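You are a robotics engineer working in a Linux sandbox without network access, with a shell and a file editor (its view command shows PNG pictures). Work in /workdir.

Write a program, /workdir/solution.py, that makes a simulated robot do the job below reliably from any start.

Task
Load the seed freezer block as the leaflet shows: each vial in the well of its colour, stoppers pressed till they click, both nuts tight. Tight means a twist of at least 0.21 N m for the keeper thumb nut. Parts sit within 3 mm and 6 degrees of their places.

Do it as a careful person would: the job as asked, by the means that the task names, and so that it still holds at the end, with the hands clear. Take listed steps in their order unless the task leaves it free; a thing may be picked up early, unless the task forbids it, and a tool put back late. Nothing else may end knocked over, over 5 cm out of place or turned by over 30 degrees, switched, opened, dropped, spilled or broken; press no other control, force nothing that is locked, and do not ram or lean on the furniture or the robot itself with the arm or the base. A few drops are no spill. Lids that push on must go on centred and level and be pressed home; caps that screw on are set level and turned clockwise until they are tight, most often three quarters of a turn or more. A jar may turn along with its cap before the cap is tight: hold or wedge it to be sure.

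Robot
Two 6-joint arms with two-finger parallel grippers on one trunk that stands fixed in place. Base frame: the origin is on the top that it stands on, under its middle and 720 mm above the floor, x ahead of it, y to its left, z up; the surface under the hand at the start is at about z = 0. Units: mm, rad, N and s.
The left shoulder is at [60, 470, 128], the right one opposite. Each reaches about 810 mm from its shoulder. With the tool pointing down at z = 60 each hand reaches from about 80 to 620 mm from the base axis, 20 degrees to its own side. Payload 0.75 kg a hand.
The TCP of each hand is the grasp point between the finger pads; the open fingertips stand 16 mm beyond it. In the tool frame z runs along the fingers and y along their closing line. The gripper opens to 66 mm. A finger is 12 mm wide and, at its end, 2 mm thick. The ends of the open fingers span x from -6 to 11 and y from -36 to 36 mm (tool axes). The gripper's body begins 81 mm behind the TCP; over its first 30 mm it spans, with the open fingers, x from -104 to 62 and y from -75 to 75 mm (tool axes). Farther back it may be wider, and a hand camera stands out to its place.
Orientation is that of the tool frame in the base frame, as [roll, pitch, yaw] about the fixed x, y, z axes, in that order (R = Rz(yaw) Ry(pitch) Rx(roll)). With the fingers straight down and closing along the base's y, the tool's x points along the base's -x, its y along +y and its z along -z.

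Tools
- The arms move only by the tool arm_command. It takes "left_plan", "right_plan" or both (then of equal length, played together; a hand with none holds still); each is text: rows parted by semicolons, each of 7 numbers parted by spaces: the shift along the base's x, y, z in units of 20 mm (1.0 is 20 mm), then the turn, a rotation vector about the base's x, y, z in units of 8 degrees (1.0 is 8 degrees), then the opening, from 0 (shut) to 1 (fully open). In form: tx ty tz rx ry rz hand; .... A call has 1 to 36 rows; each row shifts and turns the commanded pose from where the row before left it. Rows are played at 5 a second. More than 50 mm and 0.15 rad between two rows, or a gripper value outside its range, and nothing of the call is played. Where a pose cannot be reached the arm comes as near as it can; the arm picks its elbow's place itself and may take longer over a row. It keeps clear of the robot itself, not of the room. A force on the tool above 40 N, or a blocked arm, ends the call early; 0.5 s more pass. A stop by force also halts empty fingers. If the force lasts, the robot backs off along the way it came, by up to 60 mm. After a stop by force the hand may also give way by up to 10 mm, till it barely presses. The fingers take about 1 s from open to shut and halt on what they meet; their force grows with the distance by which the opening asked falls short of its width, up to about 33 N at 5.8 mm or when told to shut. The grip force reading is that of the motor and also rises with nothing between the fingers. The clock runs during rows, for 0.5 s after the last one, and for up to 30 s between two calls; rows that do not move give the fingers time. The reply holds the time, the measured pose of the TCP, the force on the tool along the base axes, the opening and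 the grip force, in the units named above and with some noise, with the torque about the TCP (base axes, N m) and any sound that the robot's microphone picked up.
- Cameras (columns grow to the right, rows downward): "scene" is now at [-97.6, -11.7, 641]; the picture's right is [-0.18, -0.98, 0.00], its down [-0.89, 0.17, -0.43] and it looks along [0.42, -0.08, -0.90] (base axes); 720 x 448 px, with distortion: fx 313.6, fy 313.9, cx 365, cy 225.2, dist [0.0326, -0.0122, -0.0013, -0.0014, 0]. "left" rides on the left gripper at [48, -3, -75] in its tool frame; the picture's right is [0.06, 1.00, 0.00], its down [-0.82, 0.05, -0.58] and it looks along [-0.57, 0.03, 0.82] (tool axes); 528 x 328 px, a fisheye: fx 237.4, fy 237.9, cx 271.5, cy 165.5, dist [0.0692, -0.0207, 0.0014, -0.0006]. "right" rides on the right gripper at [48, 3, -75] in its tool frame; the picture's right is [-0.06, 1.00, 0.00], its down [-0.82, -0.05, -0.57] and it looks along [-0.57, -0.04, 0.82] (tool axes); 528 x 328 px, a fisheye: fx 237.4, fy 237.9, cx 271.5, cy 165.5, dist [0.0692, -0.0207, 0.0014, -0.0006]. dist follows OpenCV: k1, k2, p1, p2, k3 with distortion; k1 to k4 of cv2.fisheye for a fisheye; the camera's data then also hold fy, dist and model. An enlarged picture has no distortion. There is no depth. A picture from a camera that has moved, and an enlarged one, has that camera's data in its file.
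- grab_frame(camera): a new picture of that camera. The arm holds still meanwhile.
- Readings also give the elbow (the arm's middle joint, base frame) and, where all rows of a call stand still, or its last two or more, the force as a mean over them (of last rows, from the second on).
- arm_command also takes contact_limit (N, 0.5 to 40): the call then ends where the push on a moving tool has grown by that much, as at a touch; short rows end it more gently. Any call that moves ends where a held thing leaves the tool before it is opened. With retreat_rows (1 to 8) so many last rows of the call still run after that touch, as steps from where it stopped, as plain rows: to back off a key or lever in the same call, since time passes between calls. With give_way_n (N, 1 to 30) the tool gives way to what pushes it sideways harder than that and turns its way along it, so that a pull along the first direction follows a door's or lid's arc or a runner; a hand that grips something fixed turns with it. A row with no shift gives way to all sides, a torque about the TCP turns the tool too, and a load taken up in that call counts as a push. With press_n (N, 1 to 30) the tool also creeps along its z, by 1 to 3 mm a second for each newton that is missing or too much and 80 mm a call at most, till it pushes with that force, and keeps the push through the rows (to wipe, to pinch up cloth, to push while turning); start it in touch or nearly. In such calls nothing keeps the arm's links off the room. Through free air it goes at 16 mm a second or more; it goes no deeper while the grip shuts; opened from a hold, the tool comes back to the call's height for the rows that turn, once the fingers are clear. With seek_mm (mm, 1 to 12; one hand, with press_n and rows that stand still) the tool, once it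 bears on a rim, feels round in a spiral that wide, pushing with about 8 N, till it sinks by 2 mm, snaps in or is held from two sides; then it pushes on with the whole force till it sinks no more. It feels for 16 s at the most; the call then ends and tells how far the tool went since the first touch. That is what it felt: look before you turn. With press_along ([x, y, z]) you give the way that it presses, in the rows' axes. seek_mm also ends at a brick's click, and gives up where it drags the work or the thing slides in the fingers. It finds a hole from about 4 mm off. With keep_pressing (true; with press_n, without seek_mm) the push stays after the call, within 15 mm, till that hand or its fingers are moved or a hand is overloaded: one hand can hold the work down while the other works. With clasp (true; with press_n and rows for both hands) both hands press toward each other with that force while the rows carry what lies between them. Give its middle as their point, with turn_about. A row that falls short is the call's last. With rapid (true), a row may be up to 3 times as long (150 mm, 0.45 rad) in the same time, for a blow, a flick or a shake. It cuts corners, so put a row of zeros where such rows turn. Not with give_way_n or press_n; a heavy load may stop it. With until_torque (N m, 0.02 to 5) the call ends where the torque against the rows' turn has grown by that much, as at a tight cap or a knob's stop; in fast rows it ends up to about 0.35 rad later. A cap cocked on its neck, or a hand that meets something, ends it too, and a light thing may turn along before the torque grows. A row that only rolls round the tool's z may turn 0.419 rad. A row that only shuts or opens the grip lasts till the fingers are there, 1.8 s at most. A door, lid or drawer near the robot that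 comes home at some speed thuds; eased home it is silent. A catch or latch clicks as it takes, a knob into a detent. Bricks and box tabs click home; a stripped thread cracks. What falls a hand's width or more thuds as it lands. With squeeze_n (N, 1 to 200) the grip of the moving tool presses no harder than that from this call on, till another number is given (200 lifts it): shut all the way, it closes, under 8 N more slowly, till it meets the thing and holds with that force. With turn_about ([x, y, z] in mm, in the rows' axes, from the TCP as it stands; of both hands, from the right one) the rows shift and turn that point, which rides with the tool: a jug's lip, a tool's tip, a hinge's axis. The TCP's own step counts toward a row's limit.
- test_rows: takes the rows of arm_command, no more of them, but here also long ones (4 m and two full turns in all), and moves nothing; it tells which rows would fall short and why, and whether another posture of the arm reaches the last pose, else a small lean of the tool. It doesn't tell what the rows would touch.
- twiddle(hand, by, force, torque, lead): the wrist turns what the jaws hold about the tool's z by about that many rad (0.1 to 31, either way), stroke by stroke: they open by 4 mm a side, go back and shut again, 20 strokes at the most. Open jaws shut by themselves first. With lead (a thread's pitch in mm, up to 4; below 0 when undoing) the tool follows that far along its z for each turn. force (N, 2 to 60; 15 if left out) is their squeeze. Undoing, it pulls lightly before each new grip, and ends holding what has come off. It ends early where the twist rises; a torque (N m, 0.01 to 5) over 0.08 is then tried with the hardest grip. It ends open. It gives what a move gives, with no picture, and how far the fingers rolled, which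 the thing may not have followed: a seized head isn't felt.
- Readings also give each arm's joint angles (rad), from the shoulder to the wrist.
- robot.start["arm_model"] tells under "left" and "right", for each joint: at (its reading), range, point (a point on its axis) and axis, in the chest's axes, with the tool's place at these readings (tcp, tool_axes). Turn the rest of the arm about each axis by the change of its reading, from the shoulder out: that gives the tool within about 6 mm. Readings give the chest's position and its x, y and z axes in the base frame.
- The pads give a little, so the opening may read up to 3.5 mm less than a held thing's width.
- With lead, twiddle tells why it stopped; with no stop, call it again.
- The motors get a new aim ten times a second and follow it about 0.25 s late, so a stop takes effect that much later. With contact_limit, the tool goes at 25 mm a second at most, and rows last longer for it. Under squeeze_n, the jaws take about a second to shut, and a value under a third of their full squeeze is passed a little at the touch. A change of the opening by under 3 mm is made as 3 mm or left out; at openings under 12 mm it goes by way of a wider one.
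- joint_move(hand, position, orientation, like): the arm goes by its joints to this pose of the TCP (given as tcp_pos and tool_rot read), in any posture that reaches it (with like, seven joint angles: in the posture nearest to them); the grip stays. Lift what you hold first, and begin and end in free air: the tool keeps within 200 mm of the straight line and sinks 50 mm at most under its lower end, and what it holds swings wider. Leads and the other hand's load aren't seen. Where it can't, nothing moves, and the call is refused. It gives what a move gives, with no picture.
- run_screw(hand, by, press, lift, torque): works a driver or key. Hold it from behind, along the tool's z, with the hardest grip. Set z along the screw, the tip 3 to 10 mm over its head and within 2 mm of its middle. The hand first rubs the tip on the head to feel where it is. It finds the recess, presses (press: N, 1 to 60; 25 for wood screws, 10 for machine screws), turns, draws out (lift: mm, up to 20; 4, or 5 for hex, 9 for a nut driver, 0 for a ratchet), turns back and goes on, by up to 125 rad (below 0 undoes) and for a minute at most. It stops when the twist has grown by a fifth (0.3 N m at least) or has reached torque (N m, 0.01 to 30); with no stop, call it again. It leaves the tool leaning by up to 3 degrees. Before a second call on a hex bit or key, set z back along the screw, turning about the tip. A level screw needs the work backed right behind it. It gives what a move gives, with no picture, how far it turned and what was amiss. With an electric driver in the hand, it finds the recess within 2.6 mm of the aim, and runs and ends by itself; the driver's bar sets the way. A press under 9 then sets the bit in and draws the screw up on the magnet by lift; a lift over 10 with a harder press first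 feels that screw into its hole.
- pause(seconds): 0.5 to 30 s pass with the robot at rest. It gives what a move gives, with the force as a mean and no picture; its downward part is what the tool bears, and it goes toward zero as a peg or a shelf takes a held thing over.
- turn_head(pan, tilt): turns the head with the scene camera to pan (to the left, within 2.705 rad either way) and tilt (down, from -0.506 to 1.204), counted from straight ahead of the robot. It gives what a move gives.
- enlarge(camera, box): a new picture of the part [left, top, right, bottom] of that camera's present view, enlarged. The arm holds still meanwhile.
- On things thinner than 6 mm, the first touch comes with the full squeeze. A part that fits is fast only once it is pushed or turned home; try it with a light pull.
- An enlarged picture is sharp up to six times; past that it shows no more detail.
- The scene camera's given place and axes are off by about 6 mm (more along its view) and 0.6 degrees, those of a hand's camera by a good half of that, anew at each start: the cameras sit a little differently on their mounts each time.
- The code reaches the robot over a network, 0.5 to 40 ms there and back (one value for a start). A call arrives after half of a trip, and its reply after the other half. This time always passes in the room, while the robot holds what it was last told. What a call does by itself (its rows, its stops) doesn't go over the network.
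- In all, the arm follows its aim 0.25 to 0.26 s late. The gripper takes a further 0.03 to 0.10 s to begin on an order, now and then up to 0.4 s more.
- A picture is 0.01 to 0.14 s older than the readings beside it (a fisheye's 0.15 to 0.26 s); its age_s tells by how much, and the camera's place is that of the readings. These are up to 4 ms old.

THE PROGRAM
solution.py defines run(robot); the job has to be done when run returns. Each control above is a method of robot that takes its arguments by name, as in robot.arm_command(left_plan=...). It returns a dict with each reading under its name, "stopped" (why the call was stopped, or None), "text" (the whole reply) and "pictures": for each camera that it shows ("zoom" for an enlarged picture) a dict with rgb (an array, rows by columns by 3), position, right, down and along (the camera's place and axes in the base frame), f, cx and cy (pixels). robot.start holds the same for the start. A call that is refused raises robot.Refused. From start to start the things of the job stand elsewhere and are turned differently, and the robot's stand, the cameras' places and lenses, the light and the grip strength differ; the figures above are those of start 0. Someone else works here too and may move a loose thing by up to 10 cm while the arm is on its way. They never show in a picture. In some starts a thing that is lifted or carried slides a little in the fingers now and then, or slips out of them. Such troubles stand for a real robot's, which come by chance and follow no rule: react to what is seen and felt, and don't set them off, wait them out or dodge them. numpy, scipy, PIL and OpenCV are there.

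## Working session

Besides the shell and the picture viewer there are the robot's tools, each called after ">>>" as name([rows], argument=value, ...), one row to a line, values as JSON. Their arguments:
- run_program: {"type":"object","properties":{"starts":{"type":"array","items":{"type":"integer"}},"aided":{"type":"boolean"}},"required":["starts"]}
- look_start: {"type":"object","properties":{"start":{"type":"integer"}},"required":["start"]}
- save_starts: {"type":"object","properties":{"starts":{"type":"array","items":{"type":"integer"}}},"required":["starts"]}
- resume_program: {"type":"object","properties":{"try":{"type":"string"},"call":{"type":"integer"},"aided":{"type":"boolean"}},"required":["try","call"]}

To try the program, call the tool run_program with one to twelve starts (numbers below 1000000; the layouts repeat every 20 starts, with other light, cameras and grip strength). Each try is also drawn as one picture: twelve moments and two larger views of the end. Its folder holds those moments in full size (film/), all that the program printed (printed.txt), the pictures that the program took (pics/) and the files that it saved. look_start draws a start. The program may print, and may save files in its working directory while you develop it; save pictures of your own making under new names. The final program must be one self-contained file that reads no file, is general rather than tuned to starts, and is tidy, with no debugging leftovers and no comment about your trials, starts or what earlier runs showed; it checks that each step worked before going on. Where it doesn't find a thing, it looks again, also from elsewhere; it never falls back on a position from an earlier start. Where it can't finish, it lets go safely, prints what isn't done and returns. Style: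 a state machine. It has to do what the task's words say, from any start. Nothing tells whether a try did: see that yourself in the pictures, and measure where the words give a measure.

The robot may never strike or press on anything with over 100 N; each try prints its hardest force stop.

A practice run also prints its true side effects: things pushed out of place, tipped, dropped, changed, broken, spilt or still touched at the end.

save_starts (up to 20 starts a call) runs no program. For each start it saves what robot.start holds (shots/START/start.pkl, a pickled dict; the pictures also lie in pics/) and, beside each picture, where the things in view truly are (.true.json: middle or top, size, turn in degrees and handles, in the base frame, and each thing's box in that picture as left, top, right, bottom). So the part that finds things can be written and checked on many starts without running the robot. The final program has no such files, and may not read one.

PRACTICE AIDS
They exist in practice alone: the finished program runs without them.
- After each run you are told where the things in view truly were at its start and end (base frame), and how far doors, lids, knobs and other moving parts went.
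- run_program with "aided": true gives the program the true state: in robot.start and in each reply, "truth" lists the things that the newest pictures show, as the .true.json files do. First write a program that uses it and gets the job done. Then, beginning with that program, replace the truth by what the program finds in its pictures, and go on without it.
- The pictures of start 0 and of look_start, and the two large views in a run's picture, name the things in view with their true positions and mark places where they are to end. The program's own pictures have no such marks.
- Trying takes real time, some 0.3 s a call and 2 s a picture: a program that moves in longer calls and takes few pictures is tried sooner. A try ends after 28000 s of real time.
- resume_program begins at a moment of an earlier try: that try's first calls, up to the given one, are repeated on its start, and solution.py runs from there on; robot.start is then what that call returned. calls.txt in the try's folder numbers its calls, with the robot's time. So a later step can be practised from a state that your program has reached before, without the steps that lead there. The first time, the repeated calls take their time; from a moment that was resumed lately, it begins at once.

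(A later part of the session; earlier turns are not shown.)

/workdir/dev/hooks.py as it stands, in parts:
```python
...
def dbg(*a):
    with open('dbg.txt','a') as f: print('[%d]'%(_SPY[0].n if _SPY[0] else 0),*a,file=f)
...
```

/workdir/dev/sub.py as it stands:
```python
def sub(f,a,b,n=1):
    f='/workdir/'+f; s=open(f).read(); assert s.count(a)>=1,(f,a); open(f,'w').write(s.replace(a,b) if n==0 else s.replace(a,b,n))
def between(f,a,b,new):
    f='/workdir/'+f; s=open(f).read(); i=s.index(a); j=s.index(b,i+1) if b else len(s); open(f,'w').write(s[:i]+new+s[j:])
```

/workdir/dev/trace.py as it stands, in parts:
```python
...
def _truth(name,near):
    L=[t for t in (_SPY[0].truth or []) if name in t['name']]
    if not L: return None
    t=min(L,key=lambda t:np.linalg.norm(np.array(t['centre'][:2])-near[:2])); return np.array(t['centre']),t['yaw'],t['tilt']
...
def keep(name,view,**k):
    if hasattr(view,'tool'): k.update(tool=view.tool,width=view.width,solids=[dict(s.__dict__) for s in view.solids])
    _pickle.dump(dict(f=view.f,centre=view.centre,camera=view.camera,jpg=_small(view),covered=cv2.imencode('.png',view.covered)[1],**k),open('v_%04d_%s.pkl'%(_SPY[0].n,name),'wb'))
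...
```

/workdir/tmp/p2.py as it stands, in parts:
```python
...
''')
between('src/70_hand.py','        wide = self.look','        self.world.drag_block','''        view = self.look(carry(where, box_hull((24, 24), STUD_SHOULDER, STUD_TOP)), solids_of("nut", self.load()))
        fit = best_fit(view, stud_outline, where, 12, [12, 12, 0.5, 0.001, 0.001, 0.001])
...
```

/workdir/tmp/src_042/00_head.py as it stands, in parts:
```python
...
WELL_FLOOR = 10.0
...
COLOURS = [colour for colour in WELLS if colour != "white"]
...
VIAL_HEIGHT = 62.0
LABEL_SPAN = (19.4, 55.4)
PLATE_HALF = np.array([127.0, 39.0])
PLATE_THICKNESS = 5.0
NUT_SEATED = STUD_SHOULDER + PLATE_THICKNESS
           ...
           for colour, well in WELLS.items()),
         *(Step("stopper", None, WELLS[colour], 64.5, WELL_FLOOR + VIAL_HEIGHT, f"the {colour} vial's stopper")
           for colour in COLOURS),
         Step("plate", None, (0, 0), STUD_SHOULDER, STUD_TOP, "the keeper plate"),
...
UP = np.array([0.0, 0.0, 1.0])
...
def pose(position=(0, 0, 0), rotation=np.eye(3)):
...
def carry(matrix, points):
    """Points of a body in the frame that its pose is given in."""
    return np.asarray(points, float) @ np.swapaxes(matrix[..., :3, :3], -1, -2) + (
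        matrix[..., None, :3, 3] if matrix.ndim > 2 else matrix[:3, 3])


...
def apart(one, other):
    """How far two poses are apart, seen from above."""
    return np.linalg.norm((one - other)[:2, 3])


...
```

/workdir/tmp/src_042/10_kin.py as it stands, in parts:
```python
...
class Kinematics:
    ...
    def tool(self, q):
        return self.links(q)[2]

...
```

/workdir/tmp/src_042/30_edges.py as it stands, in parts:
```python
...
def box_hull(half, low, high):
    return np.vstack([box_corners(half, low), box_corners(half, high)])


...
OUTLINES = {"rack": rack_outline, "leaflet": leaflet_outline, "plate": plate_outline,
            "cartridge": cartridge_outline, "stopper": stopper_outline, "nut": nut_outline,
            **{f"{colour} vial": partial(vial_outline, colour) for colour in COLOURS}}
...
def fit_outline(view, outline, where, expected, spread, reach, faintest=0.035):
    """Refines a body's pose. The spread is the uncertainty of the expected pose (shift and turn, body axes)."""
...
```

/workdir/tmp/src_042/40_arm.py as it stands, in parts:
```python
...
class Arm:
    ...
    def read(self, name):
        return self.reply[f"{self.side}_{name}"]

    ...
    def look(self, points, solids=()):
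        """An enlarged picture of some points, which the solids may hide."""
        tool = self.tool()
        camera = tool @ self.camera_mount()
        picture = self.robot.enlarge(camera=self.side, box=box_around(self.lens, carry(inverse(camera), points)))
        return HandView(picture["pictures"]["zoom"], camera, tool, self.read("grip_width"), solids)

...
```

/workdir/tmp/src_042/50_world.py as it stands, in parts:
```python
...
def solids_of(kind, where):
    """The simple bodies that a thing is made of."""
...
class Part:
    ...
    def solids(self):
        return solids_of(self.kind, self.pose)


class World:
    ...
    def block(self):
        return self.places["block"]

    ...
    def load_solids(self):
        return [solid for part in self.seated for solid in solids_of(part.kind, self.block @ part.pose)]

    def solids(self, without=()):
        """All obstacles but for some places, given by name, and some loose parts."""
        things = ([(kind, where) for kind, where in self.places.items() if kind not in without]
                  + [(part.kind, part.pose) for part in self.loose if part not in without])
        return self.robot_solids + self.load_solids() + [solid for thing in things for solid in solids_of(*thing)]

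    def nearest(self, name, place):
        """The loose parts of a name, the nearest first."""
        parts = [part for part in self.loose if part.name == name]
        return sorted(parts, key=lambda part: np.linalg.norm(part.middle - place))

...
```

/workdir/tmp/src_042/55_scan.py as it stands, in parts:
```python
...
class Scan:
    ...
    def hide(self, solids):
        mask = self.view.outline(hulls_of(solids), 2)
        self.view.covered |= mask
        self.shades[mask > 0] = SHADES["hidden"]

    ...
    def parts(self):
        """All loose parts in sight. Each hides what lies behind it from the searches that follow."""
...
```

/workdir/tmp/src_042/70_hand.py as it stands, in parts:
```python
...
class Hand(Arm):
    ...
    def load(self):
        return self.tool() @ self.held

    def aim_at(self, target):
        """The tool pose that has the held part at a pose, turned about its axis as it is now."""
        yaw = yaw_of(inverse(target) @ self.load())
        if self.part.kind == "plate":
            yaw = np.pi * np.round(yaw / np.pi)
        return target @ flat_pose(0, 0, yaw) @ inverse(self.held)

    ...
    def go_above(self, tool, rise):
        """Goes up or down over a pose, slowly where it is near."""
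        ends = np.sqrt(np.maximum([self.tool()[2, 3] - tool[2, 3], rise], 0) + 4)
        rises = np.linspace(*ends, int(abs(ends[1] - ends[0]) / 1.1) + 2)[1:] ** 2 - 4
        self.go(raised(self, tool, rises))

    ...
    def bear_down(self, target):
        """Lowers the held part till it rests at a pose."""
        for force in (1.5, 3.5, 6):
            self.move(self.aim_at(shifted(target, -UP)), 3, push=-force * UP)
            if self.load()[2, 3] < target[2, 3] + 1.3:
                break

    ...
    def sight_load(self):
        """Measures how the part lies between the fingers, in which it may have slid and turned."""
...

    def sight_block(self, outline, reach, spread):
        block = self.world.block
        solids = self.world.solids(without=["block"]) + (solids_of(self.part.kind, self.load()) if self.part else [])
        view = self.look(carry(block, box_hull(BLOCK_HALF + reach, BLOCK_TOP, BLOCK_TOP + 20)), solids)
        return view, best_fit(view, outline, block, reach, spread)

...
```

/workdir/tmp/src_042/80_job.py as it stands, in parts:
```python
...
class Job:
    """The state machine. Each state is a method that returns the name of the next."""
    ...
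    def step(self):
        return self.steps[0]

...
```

```bash
cd /workdir; ls runs/043_start104; cat dev/show.py; sed -n 60,150p src/30_edges.py
```

```text
calls.txt
ck_regrip_353.pkl
dbg.txt
film
film.png
pics
printed.txt
solution.py
v_0353_a.pkl
v_0355_find.pkl
v_0360_find.pkl
v_0362_b.pkl
v_0364_c.pkl
v_0366_d.pkl
v_0368_e.pkl
exec(open('/workdir/dev/lib.py').read())
def loadview(f):
    d=pickle.load(open(f,'rb'))
    if 'jpg' in d: d['rgb']=cv2.imdecode(d['jpg'],1); d['covered']=cv2.imdecode(d['covered'],0)
    v=object.__new__(HandView if 'solids' in d else View); v.tool,v.width=d.get('tool'),d.get('width'); v.solids=[object.__new__(Solid) for s in d.get('solids',[])]; [o.__dict__.update(s) for o,s in zip(v.solids,d.get('solids',[]))]; v.rgb=d['rgb'].astype(np.float32); v.f=d['f']; v.centre=d['centre']; v.camera=d['camera']; v.covered=d['covered']; v.size=np.array(v.rgb.shape[1::-1]); return v,d
def overlay(f,size=400):
    v,d=loadview(f); k=size/v.size[0]; img=cv2.resize(d['rgb'],None,fx=k,fy=k,interpolation=cv2.INTER_AREA if k<1 else cv2.INTER_CUBIC)
    img=(255*(img/255.)**.7).astype(np.uint8)
    cs,_=cv2.findContours(cv2.resize(v.covered,img.shape[1::-1],interpolation=cv2.INTER_NEAREST),cv2.RETR_LIST,cv2.CHAIN_APPROX_SIMPLE); cv2.drawContours(img,cs,-1,(255,255,0),1)
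    if 'fit' in d:
        o={**OUTLINES,'rings':rings_outline,'stud':stud_outline}.get(d['kind'],block_outline); rows,px,n=outline_in_view(v,o,d['fit']); P=carry(d['fit'],rows[:,:3]); sh=v.shows(P); off,st=find_edges(v,px,n,rows[:,6:],1.5); ok=(st>.035)&(np.abs(off)<2); draw(v,P[sh&ok],img,(0,255,0),k); draw(v,P[sh&~ok],img,(255,0,0),k)
    for P in d.get('marks',[]): draw(v,P,img,(0,255,255),k)
    cv2.putText(img,f.split('/')[-1][2:-4],(3,14),0,.45,(255,255,255),1)
    return img
if __name__=='__main__':
    size,cols=int(sys.argv[1]),int(sys.argv[2])
    save('a',sheet([overlay(f,size) for f in sys.argv[3:]],cols))

def rings_outline(eye):
    return np.vstack([circle_edges(RING_RADIUS, BLOCK_TOP, 48, centre, colour_step(name))
                      for name, centre in WELLS.items()])


def placed(rows, where):
    return np.hstack([carry(where, rows[:, :3]), rows[:, 3:6] @ where[:3, :3].T, rows[:, 6:]])


def bevel_edges(radius, z, eye, count):
    """The part of a 45 degree bevel's lower rim that the eye sees."""
    rim = circle_edges(radius, z, count)
    return rim[(unit(eye - rim[:, :3]) * (rim[:, :3] * [1, 1, 0] / radius + UP)).sum(1) > 0.1]


def stud_outline(eye):
    """The threaded end of a stud, and its shoulder as it shows through the plate."""
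    bevel = bevel_edges(2.7, STUD_TOP - 0.8, eye, 32)
    sides = int(3 + 30 * np.linalg.norm(unit(eye - STUD_TOP * UP)[:2]))
    return np.vstack([circle_edges(2, STUD_TOP, 32), bevel[bevel[:, :2] @ eye[:2] < 0],
                      flanks(2.95, NUT_SEATED + 0.5, STUD_TOP - 1.5, eye, sides),
                      near_arc(5.6, STUD_SHOULDER, eye, count=40)])


def block_outline(eye):
    studs = [placed(stud_outline(eye - (*stud, 0))[::3], flat_pose(*stud)) for stud in STUDS]
    return np.vstack([rings_outline(eye), box_outline(BLOCK_HALF, 0.7, BLOCK_TOP, eye, 4.0, bevel=1.0), *studs])


def vial_outline(colour, eye):
    (low, high), step = LABEL_SPAN, colour_step(colour)
    sides = int(2 + 24 * np.linalg.norm(unit(eye - 36 * UP)[:2]))
    return np.vstack([near_arc(12.1, low, eye, step), near_arc(12.1, high, eye, -step),
                      flanks(12.1, low, high, eye, sides, step), far_arc(12.1, high, eye, count=32),
                      far_arc(12, VIAL_HEIGHT, eye, count=48)])


def cartridge_outline(eye):
    top = HEIGHTS["cartridge"]
    return np.vstack([near_arc(12, 0.5, eye), circle_edges(12, top - 1, 48), flanks(12, 2, top - 2, eye, 28)])


def stopper_outline(eye):
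    (plug, _, _), (radius, low, high) = SHAPES["stopper"]

    def off_axis(rows, z):
        """Where the rays through some edge points pass at a height."""
        rays = (eye - rows[:, :3]) / (eye[2] - rows[:, 2:3])
        return np.linalg.norm((rows[:, :3] + (z - rows[:, 2:3]) * rays)[:, :2], axis=1)

    tip, rim = near_arc(plug, 2, eye), near_arc(radius, low, eye, count=96)
    return np.vstack([circle_edges(radius - 1.1, high, 64), bevel_edges(radius, high - 1, eye, 64),
                      flanks(radius, low, high - 1, eye, 5),
                      rim[off_axis(rim, 2) > plug], tip[off_axis(tip, low) > radius]])


def nut_outline(eye):
    radius, low, high = SHAPES["nut"][1]
    return np.vstack([circle_edges(radius - 0.2, high, 72), near_arc(radius, low, eye, count=72),
                      circle_edges(3.5, high, 28, step=DARKER), flanks(radius, low, high, eye, 5)])


def box_corners(half, z):
    return np.array([[half[0], half[1], z], [-half[0], half[1], z], [-half[0], -half[1], z], [half[0], -half[1], z]])


def box_hull(half, low, high):
    return np.vstack([box_corners(half, low), box_corners(half, high)])


def box_outline(half, low, high, eye, spacing, step=(0, 0, 0), bevel=0.0):
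    """The silhouette's level edges of a box seen from above; the step leads into the box."""
    top, parts = box_corners(half, high), []
    for start, end in zip(top, np.roll(top, -1, 0)):
        along = unit(end - start)
        outward = np.cross(along, UP)
        behind = outward @ (start - eye)
        shift = (low - high) * UP if behind < 0 else -bevel * (UP if behind < eye[2] - high else outward)
        count = max(18, int(np.linalg.norm(end - start) / spacing))
        parts.append(straight_edges(start + shift + bevel * along, end + shift - bevel * along, count, step))
    return np.vstack(parts)


def plate_outline(eye):
    handle = box_outline(HANDLE_HALF, PLATE_THICKNESS, HEIGHTS["plate"], eye, 2.0, DARKER, 1.5)
    holes = [circle_edges(3.5, PLATE_THICKNESS, 16, centre) for centre in STUDS]
    return np.vstack([box_outline(PLATE_HALF, PLATE_THICKNESS, PLATE_THICKNESS, eye, 4.0), handle, *holes])


def rack_outline(eye):
```

```bash
cd /workdir && python3 - <<'E'
import pickle,glob,cv2,numpy as np
ims=[]
for f in sorted(glob.glob('runs/043_start104/v_*_[b-e].pkl')):
    d=pickle.load(open(f,'rb')); im=cv2.imdecode(d['jpg'],1)[...,::-1]; ims.append(im); print(f,im.shape)
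h=min(i.shape[0] for i in ims); w=min(i.shape[1] for i in ims)
ims=[cv2.resize(i,(520,int(520*h/w))) for i in ims]
cv2.imwrite('tmp/a.png',np.vstack([np.hstack(ims[:2]),np.hstack(ims[2:4])]))
E
```

```text
runs/043_start104/v_0362_b.pkl (528, 528, 3)
runs/043_start104/v_0364_c.pkl (528, 528, 3)
runs/043_start104/v_0366_d.pkl (528, 528, 3)
runs/043_start104/v_0368_e.pkl (528, 528, 3)
```

View /workdir/tmp/a.png

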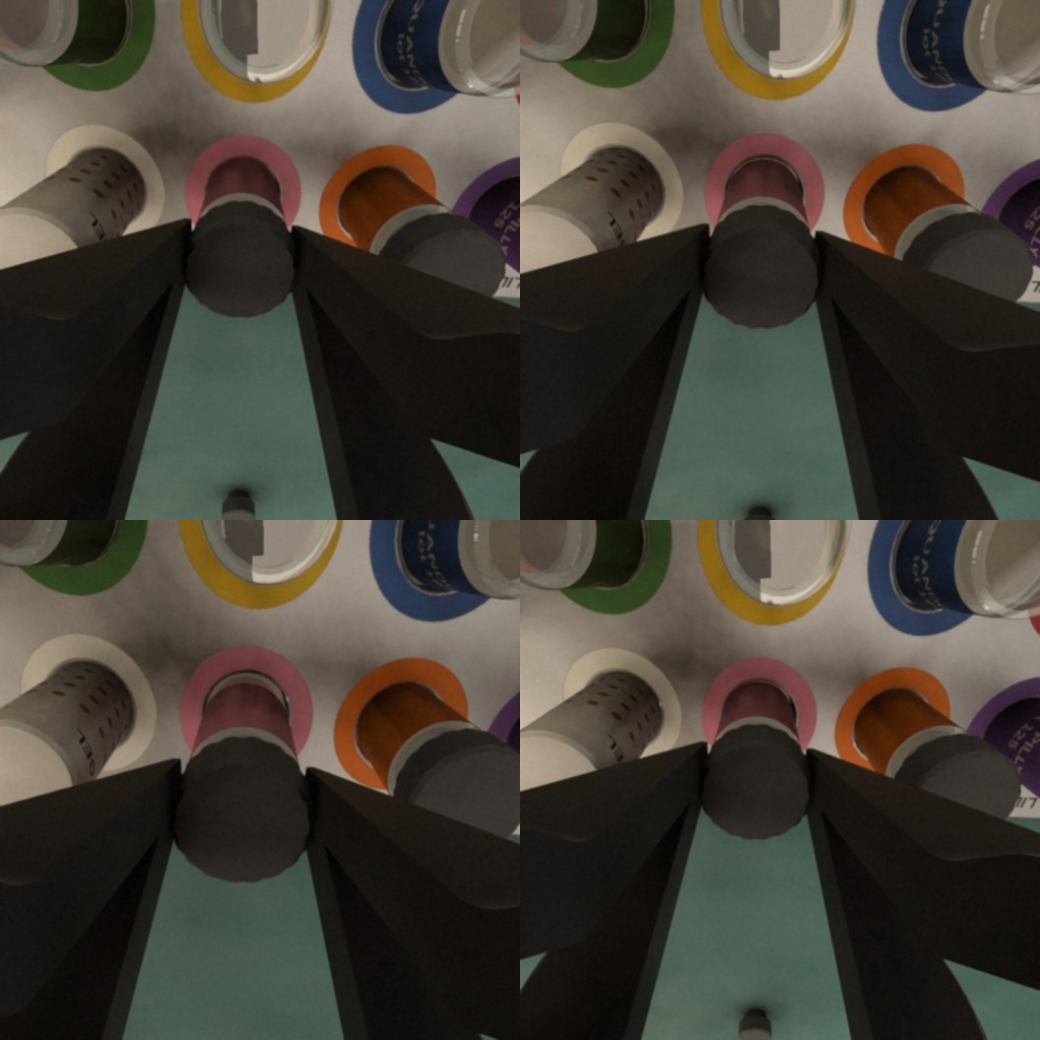

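```bash
cd /workdir && cat src/50_world.py; sed -n 150,280p src/30_edges.py
```

```text
# ---------------------------------------------------------------- what stands on the table

class Solid:
    """A box with rounded upright corners; all corner, it is a cylinder. A clear one is taken to hide nothing."""

    def __init__(self, where, half, low, high, corner=0.0, clear=False):
        self.pose = where @ pose((0, 0, (low + high) / 2))
        self.core = np.array([half[0] - corner, half[1] - corner, (high - low) / 2])
        self.corner, self.clear = corner, clear
        extent = np.abs(self.pose[:3, :3]) @ (self.core + [corner, corner, 0])
        self.bounds = self.pose[:3, 3] - extent, self.pose[:3, 3] + extent

    def distance(self, points):
        x, y, z = np.moveaxis(np.abs((points - self.pose[:3, 3]) @ self.pose[:3, :3]) - self.core, -1, 0)
        flat = np.hypot(np.maximum(x, 0), np.maximum(y, 0)) + np.minimum(np.maximum(x, y), 0) - self.corner
        return np.hypot(np.maximum(flat, 0), np.maximum(z, 0)) + np.minimum(np.maximum(flat, z), 0)

    def hull(self):
        rim = circle_points(self.corner, 0, 12 if self.corner else 1)
        return carry(self.pose, (box_hull(self.core, -self.core[2], self.core[2])[:, None] + rim).reshape(-1, 3))


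def cylinder(where, radius, low, high, clear=False):
    return Solid(where, (radius, radius), low, high, radius, clear)


def solids_of(kind, where):
    """The simple bodies that a thing is made of."""
    if kind == "block":
        studs = [cylinder(where @ flat_pose(*stud), *part) for stud in STUDS
                 for part in ((6.0, BLOCK_TOP, STUD_SHOULDER), (3.0, STUD_SHOULDER, STUD_TOP))]
        return [Solid(where, BLOCK_HALF, 0, BLOCK_TOP), *studs]
    if kind == "plate":
        return [Solid(where, PLATE_HALF, 0, PLATE_THICKNESS),
                Solid(where, HANDLE_HALF, PLATE_THICKNESS, HEIGHTS["plate"])]
    if kind == "rack":
        return [Solid(where, RACK_HALF, 0, RACK_TOP)]
    if kind == "leaflet":
        sheet = where @ pose(rotation=about(1, LEAFLET_LEAN))
        return [Solid(sheet, (2, LEAFLET_HALF[0]), 0, 2 * LEAFLET_HALF[1]),
                Solid(where @ pose((150, 0, 0)), (150, LEAFLET_HALF[0]), 0, 5)]
    return [cylinder(where, *part) for part in SHAPES[kind]]


def robot_solids(arms):
    """The foot and the leaning pole of the scene camera, and the bases of the arms."""
    origin, pole = pose(), pose((0, 0, 150), about(1, -0.18))
    bases = [cylinder(flat_pose(*arm.kin.shoulder[:2]), *part) for arm in arms
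             for part in ((107, 0, 14), (72, 0, 90), (55, 0, 160))]
    return [cylinder(origin, 55, 0, 65), Solid(origin, (38, 38), 0, 95, 6), cylinder(origin, 34, 0, 160),
            cylinder(pole, 22, 0, 420, clear=True), *bases]


def hulls_of(solids):
    return [solid.hull() for solid in solids if not solid.clear]


def distance_to(solids, points, most=20.0):
    """How far points are from the nearest solid, up to some distance."""
    flat = np.reshape(points, (-1, 3))
    x, y, z = flat.T.copy()
    distances = np.full(len(flat), most, float)
    for solid in solids:
        low, high = solid.bounds[0] - most, solid.bounds[1] + most
        near = np.flatnonzero((z < high[2]) & (x > low[0]) & (x < high[0]) & (y > low[1]) & (y < high[1]))
        distances[near] = np.minimum(distances[near], solid.distance(flat[near]))
    return distances.reshape(np.shape(points)[:-1])


@dataclass(eq=False)
class Part:
    kind: str
    pose: np.ndarray
    colour: str = None      # of a vial's label

    @property
    def name(self):
        return f"{self.colour} {self.kind}" if self.colour else self.kind

    @property
    def middle(self):
        return carry(self.pose, HEIGHTS[self.kind] / 2 * UP)

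    def solids(self):
        return solids_of(self.kind, self.pose)


class World:
    """Where everything was seen last."""

    def __init__(self, arms):
        self.robot_solids = robot_solids(arms)
        self.table = None       # a map of its top
        self.places = {}        # the poses of the block, the rack and the leaflet
        self.loose = []
        self.seated = []        # their poses are in the block's axes
        self.bad_poses = []     # of a tool, from which the present step has failed

    @property
    def block(self):
        return self.places["block"]

    def drag_block(self, stud, where):
        """Takes the block to have slid so that a stud is at a pose, while its far end has lagged behind."""
        x, y, _ = (where[:3, 3] - carry(self.block, (-stud[0], 0, 0))) * np.sign(stud[0])
        self.places["block"] = flat_pose(*where[:2, 3], np.arctan2(y, x)) @ flat_pose(-stud[0], 0)

    def load_solids(self):
        return [solid for part in self.seated for solid in solids_of(part.kind, self.block @ part.pose)]

    def solids(self, without=()):
        """All obstacles but for some places, given by name, and some loose parts."""
        things = ([(kind, where) for kind, where in self.places.items() if kind not in without]
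                  + [(part.kind, part.pose) for part in self.loose if part not in without])
        return self.robot_solids + self.load_solids() + [solid for thing in things for solid in solids_of(*thing)]

    def nearest(self, name, place):
        """The loose parts of a name, the nearest first."""
        parts = [part for part in self.loose if part.name == name]
        return sorted(parts, key=lambda part: np.linalg.norm(part.middle - place))

    def update(self, scan):
        """Takes in what a picture shows. A known part stays unless its place is plainly empty."""
        known = [part for part in self.loose if not scan.bare(part)]
        self.loose = list(known)
        for new in scan.parts():
            old = next((part for part in known if apart(part.pose, new.pose) < 20), None)
            stock = sum(step.name == new.name for step in STEPS)
            if old and old.name == new.name:
                old.pose = new.pose
            elif old in self.loose and {old.kind, new.kind} == set(CAPS):
                self.loose[self.loose.index(old)] = new
            elif not old and sum(part.name == new.name for part in known + self.seated) < stock:
                self.loose.append(new)
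def rack_outline(eye):
    return box_outline(RACK_HALF, 0, RACK_TOP, eye, 4.0, unit(np.array([1, 0.4, 0])))


def leaflet_outline(eye):
    left, right = np.outer((1, -1), (0, LEAFLET_HALF[0], 0))
    slope, paper = about(1, LEAFLET_LEAN) @ (60 * UP), unit(np.array([1, 0.7, 0.7]))
    return np.vstack([straight_edges(left, right, 80, paper), straight_edges(right, right + slope, 16, paper),
                      straight_edges(left + slope, left, 16, paper)])


OUTLINES = {"rack": rack_outline, "leaflet": leaflet_outline, "plate": plate_outline,
            "cartridge": cartridge_outline, "stopper": stopper_outline, "nut": nut_outline,
            **{f"{colour} vial": partial(vial_outline, colour) for colour in COLOURS}}


@dataclass
class Fit:
    """The pose of a body as a picture shows it."""
    pose: np.ndarray
    information: np.ndarray     # of a small pose in the body's axes, from the picture alone
    share: float = 0.0          # of the edge points in sight, those that were found
    count: int = 0
    merit: float = 0.0          # grows with the number of edges, their clearness and their nearness to the outline


def outline_in_view(view, outline, where):
    """An outline's points at a pose: the rows, their pixels and the normals (to the left) there."""
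    rows = outline(carry(inverse(where), view.eye))
    pixels = view.pixels(carry(where, rows[:, :3]))
    along = unit(view.pixels(carry(where, rows[:, :3] + 0.1 * rows[:, 3:6])) - pixels)
    return rows, pixels, np.column_stack([along[:, 1], -along[:, 0]])


def step_strength(before, after, expected):
    """How strongly the colour changes, against the brightness, and in the expected way if given."""
    change = (after - before) / (0.5 * (before + after).mean(-1, keepdims=True) + 25)
    signed = (change * expected).sum(-1)
    return np.where(np.abs(expected).sum(-1) > 0, 1.3 * signed, np.linalg.norm(change, axis=-1))


def search_outline(view, outline, where, shifts, blur):
    """The best of some shifts (base axes) of a body, by the edges under its outline."""
    rows, pixels, normals = outline_in_view(view, outline, where)
    keep = slice(None, None, max(1, len(rows) // 120))
    rows, normals, points = rows[keep], normals[keep], carry(where, rows[keep, :3])
    pixels = view.pixels(points + shifts[:, None])
    image = cv2.GaussianBlur(view.rgb, (0, 0), max(0.5, 0.6 * blur))
    gap = max(1.5, blur) * normals
    strength = step_strength(sample(image, pixels - gap), sample(image, pixels + gap), rows[:, 6:])
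    shown = view.shows(points) & view.inside(pixels)
    scores = (np.clip(strength, -0.05, 0.3) * shown).sum(1) / (shown.sum(1) + 0.15 * len(rows))
    return shifted(where, shifts[scores.argmax()])


def find_edges(view, pixels, normals, expected, reach):
    """For each edge point, how far along its normal the picture has an edge, and how clear it is."""
    offsets = np.arange(-np.ceil(reach) - 2, np.ceil(reach) + 2.1, 0.5)
    spots = pixels[:, None] + offsets[:, None] * normals[:, None]
    along = 1.2 * normals[:, None, ::-1] * [1, -1]
    profile = sum(sample(view.rgb, spots + k * along) for k in (-1, 0, 1)) / 3
    level = profile.mean(-1, keepdims=True).mean(1, keepdims=True) + 25
    change = (profile[:, 4:] - profile[:, :-4]) / level
    strength = np.where(np.abs(expected).sum(-1)[:, None] > 0, 1.3 * (change * expected[:, None]).sum(-1),
                        np.linalg.norm(change, axis=-1))
    offsets = offsets[2:-2]
    peak = (strength[:, 1:-1] >= strength[:, :-2]) & (strength[:, 1:-1] > strength[:, 2:])
    merit = np.sqrt(np.maximum(strength[:, 1:-1], 0)) * peak * np.exp(-0.5 * (offsets[1:-1] / reach) ** 2)
    best, every = merit.argmax(1) + 1, np.arange(len(pixels))
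    left, top, right = (strength[every, best + k] for k in (-1, 0, 1))
    finer = np.clip(0.5 * (left - right) / np.minimum(left - 2 * top + right, -1e-6), -0.5, 0.5)
    return offsets[best] + 0.5 * finer, top * peak[every, best - 1]


def fit_outline(view, outline, where, expected, spread, reach, faintest=0.035):
    """Refines a body's pose. The spread is the uncertainty of the expected pose (shift and turn, body axes)."""
    prior = np.diag(1 / np.asarray(spread, float) ** 2)
    for span in np.maximum(reach * np.array([1, 0.7, 0.45, 0.3, 0.2, 0, 0]), 1.5):
        rows, pixels, normals = outline_in_view(view, outline, where)
        shown = view.shows(carry(where, rows[:, :3]))
        if shown.sum() < 12:
            return Fit(where, np.zeros((6, 6)))
        rows, pixels, normals = rows[shown], pixels[shown], normals[shown]
        offsets, strength = find_edges(view, pixels, normals, rows[:, 6:], span)
        nudges = small_pose(np.diag([0.1, 0.1, 0.1, 1e-3, 1e-3, 1e-3]))
        moved = view.pixels(carry(where @ nudges, rows[:, :3])) - pixels
        slopes = (moved * normals).sum(-1).T / [0.1, 0.1, 0.1, 1e-3, 1e-3, 1e-3]
        noise = max(0.5, 0.3 * span)
        away, change = pose_vector(inverse(expected) @ where), np.zeros(6)
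        for _ in range(5):
            misses = offsets - slopes @ change
            weights = (strength > faintest) / (1 + (misses / noise) ** 2) / (2.5 * noise) ** 2
            information = slopes.T @ (weights[:, None] * slopes)
            change = np.linalg.solve(information + prior, slopes.T @ (weights * offsets) - prior @ away)
        where = where @ small_pose(change)
    misses /= max(1.0, 0.35 * view.f / np.linalg.norm(where[:3, 3] - view.eye))
    found = (strength > faintest) & (np.abs(misses) < 1)
    merit = (np.sqrt(np.minimum(strength[found], 0.4)) / (1 + misses[found] ** 2)).sum()
    return Fit(where, information, found.mean(), int(found.sum()), merit)


def shift_grid(reach, step, axes):
    """A round grid of shifts in the plane of two directions."""
    ticks = np.arange(-np.floor(reach / step), np.floor(reach / step) + 1) * step
    grid = np.stack(np.meshgrid(ticks, ticks), -1).reshape(-1, 2)
    return grid[np.linalg.norm(grid, axis=1) <= reach] @ np.asarray(axes, float)


def locate(view, outline, where, reach, spread, axes=np.eye(3)[:2]):
    """Finds a body up to reach from where it is expected, and fits it there."""
    scale = view.f / np.linalg.norm(where[:3, 3] - view.eye)
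    step = max(0.7, reach / 14)
    rough = search_outline(view, outline, where, shift_grid(reach, step, axes), 0.8 * step * scale)
    return fit_outline(view, outline, rough, where, spread, max(3.0, 1.6 * step * scale))


def best_fit(view, outline, where, reach, spread, axes=np.eye(3)[:2], variants=(pose(),)):
    """Fits a body where it is expected, unless a search around there, or around variants of that pose, does better."""
    fits = [fit_outline(view, outline, where, where, spread, span) for span in (2, 6)]
    fits += [locate(view, outline, where @ variant, reach, spread, axes) for variant in variants]
    surprises = [np.linalg.norm(pose_vector(inverse(where) @ fit.pose) / spread) for fit in fits]
    best = fits[np.argmax([fit.merit * fit.share for fit in fits] / (1 + 0.1 * np.minimum(surprises, 3)))]
    return fit_outline(view, outline, best.pose, best.pose, spread, 2)
```

```bash
cd /workdir && grep -n "load_solids" src/*.py; cat src/20_view.py; cat dev/sub.py
```

```text
src/50_world.py:110:    def load_solids(self):
src/50_world.py:117:        return self.robot_solids + self.load_solids() + [solid for thing in things for solid in solids_of(*thing)]
src/55_scan.py:108:        self.hide(self.world.robot_solids + self.world.load_solids() + solids_of("block", self.world.block))


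# ---------------------------------------------------------------- pictures

def camera_pose(picture):
    axes = np.column_stack([picture["right"], picture["down"], picture["along"]])
    u, _, v = np.linalg.svd(axes)
    return pose(picture["position"], u @ v)


def lens_pixels(picture, local):
    """Where points, given in a camera's axes, lie in its whole (not enlarged) picture."""
    x, y, z = np.moveaxis(np.asarray(local, float), -1, 0)
    k, side = picture["dist"], np.hypot(x, y) + 1e-9
    if picture["model"] == "fisheye":
        angle = np.arctan2(side, z)
        scale = angle * (1 + k[0] * angle ** 2 + k[1] * angle ** 4) / side
    else:
        slope = np.minimum(side / np.maximum(z, 1e-3), 1.6)
        scale = slope * (1 + k[0] * slope ** 2 + k[1] * slope ** 4) / side
    return np.stack([picture["cx"] + picture["f"] * scale * x, picture["cy"] + picture["fy"] * scale * y], -1)


def box_around(picture, local, margin=4):
    """The part of a camera's picture that holds some points, for an enlargement."""
    pixels = lens_pixels(picture, local)
    size = np.array(picture["rgb"].shape[1::-1])
    low = np.clip(pixels.min(0) - margin, 0, size - 60)
    high = np.clip(pixels.max(0) + margin, low + 60, size)
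    return [int(v) for v in (*low, *high)]


def sample(image, pixels):
    shape = pixels.shape[:-1]
    if not pixels.size:
        return np.zeros(shape + image.shape[2:], image.dtype)
    grid = pixels.reshape(-1, shape[-1], 2).astype(np.float32)
    values = cv2.remap(image, grid[..., 0], grid[..., 1], cv2.INTER_LINEAR, borderMode=cv2.BORDER_REPLICATE)
    return values.reshape(shape + image.shape[2:])


def chroma(rgb):
    """Colour without brightness: the logarithms of red and of blue against green."""
    logs = np.log(np.asarray(rgb, np.float32) + 8)
    return np.stack([logs[..., 0] - logs[..., 1], logs[..., 2] - logs[..., 1]], -1)


class View:
    """An enlarged picture, which has no distortion, and the pose of its camera."""

    def __init__(self, picture, camera):
        self.rgb = cv2.GaussianBlur(picture["rgb"].astype(np.float32), (0, 0), 0.8)
        self.f, self.centre = picture["f"], np.array([picture["cx"], picture["cy"]]) - 0.5
        self.size = np.array(self.rgb.shape[1::-1])
        self.camera = camera
        self.covered = np.zeros(self.rgb.shape[:2], np.uint8)

    @property
    def eye(self):
        return self.camera[:3, 3]

    def local(self, points):
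        return (np.asarray(points, float) - self.eye) @ self.camera[:3, :3]

    def pixels(self, points):
        local = self.local(points)
        return self.centre + self.f * local[..., :2] / np.maximum(local[..., 2:], 1.0)

    def inside(self, pixels, margin=3):
        return ((pixels > margin) & (pixels < self.size - 1 - margin)).all(-1)

    def colours(self, points):
        return sample(self.rgb, self.pixels(points))

    def outline(self, hulls, grow=0):
        """A mask of convex bodies, each given by points of its hull."""
        mask = np.zeros_like(self.covered)
        for hull in hulls:
            if (self.local(hull)[:, 2] > 3).all():
                pixels = np.clip(self.pixels(hull), -20000, 20000)
                cv2.fillConvexPoly(mask, cv2.convexHull(pixels.round().astype(np.int32)), 1)
        return cv2.dilate(mask, np.ones((2 * grow + 1,) * 2, np.uint8)) if grow else mask

    def look_up(self, image, points, outside):
        """The values of an image of the picture's size at some points."""
        pixels = self.pixels(points)
        column, row = np.moveaxis(np.clip(pixels.round(), 0, self.size - 1).astype(np.int32), -1, 0)
        return np.where(self.inside(pixels), image[row, column], outside)

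    def shows(self, points):
        return self.look_up(self.covered, points, 1) == 0


class HandView(View):
    """A view from between the fingers, past some solids."""

    RAY = np.cumsum(np.linspace(2.5, 8, 26))[:, None, None]

    def __init__(self, picture, camera, tool, width, solids):
        super().__init__(picture, camera)
        self.tool, self.width, self.solids = tool, width, [solid for solid in solids if not solid.clear]
        self.covered = self.outline([carry(tool, hull) for hull in finger_hulls(width)], 3)

    def shows(self, points):
        between = np.abs(carry(inverse(self.tool), points)[:, 1]) < self.width / 2 + 2.5
        free = distance_to(self.solids, points + self.RAY * unit(self.eye - points), 2).min(0) > 1
        return free & np.where(between, self.inside(self.pixels(points)), super().shows(points))
def sub(f,a,b,n=1):
    f='/workdir/'+f; s=open(f).read(); assert s.count(a)>=1,(f,a); open(f,'w').write(s.replace(a,b) if n==0 else s.replace(a,b,n))
def between(f,a,b,new):
    f='/workdir/'+f; s=open(f).read(); i=s.index(a); j=s.index(b,i+1) if b else len(s); open(f,'w').write(s[:i]+new+s[j:])
```

```bash
cd /workdir && python3 - <<'E'
exec(open('dev/sub.py').read())
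between('src/50_world.py','    def load_solids(self):','    def nearest(','''    def solids(self, without=()):
        """All obstacles but for some places, given by name, and some parts."""
        things = ([(kind, where) for kind, where in self.places.items() if kind not in without]
                  + [(part.kind, part.pose) for part in self.loose if part not in without]
                  + [(part.kind, self.block @ part.pose) for part in self.seated if part not in without])
        return self.robot_solids + [solid for thing in things for solid in solids_of(*thing)]

''')
sub('src/55_scan.py','self.hide(self.world.robot_solids + self.world.load_solids() + solids_of("block", self.world.block))','self.hide(self.world.solids(without=["rack", "leaflet", *self.world.loose]))')
sub('src/70_hand.py','''    def sight_block(self''','''    def lifts(self, vial):
        """Whether a seated vial has come up with the held stopper."""
        poses = self.world.block @ vial.pose, self.load() @ pose((WELL_FLOOR - STOPPER_SEATED) * UP)
        view = self.look(carry(poses[0], box_hull((22, 22), 15, 80)),
                         self.world.solids(without=[vial]) + solids_of("stopper", self.load()))
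        down, up = (fit_outline(view, OUTLINES[vial.name], where, where, [0.7, 0.7, 0.7, 0.01, 0.01, 0.001], 4)
                    for where in poses)
        return up.merit > 1.3 * down.merit

    def sight_block(self''')
sub('src/00_head.py','LABEL_SPAN = (19.4, 55.4)\n','LABEL_SPAN = (19.4, 55.4)\nSTOPPER_SEATED = 64.5\n')
sub('src/00_head.py','WELLS[colour], 64.5, WELL_FLOOR + VIAL_HEIGHT, f"the {colour} vial\'s stopper")\n           for colour in COLOURS),','WELLS[colour], STOPPER_SEATED, WELL_FLOOR + VIAL_HEIGHT,\n                f"the {colour} vial\'s stopper") for colour in COLOURS),')
E
sed -n 100,112p src/55_scan.py
cat dev/trace.py > dev/e44.py; cat >> dev/e44.py <<'E'
_press=Job.press
def _tug(s,tag):
    hand=s.hand; vial=next(p for p in s.world.seated if p.kind=='vial' and apart(p.pose,s.step.home)<1)
    hand.go_above(hand.tool(),12); hand.sight_load()
    lk=hand.look; V=[]
    hand.look=lambda *a:(V.append(lk(*a)),V[-1])[1]
    r=hand.lifts(vial); del hand.look
    down=s.world.block@vial.pose; t=_truth('vial',down[:3,3])
    keep('tug',V[0],down=down,load=hand.load(),fit=down,kind=vial.name,truth=t,tag=tag,tilt=np.arctan2(s.plan.grip[0,2],-s.plan.grip[2,2]))
    dbg('TUG',tag,hand.sounds,r,t[0][2] if t else None,'load z %.1f'%hand.load()[2,3])
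    hand.go_above(hand.aim_at(s.seat),4); hand.bear_down(s.seat); dbg('  back at %.1f'%hand.load()[2,3])
def press(s):
    if 'snap' not in s.hand.sounds: _tug(s,'before')
    r=_press(s); _tug(s,'after'); return r
Job.press=press
_STOP=lambda s,name: s.steps[0].kind=='plate'
E
./build.sh dev/e44.py
```

```text
        return best

    def hide(self, solids):
        mask = self.view.outline(hulls_of(solids), 2)
        self.view.covered |= mask
        self.shades[mask > 0] = SHADES["hidden"]

    def hide_block(self):
        self.hide(self.world.solids(without=["rack", "leaflet", *self.world.loose]))

    def bare(self, part):
        """Whether the table shows where a part should be."""
        points = part.middle + circle_points(5, 0.25 * HEIGHTS[part.kind], 8)
```

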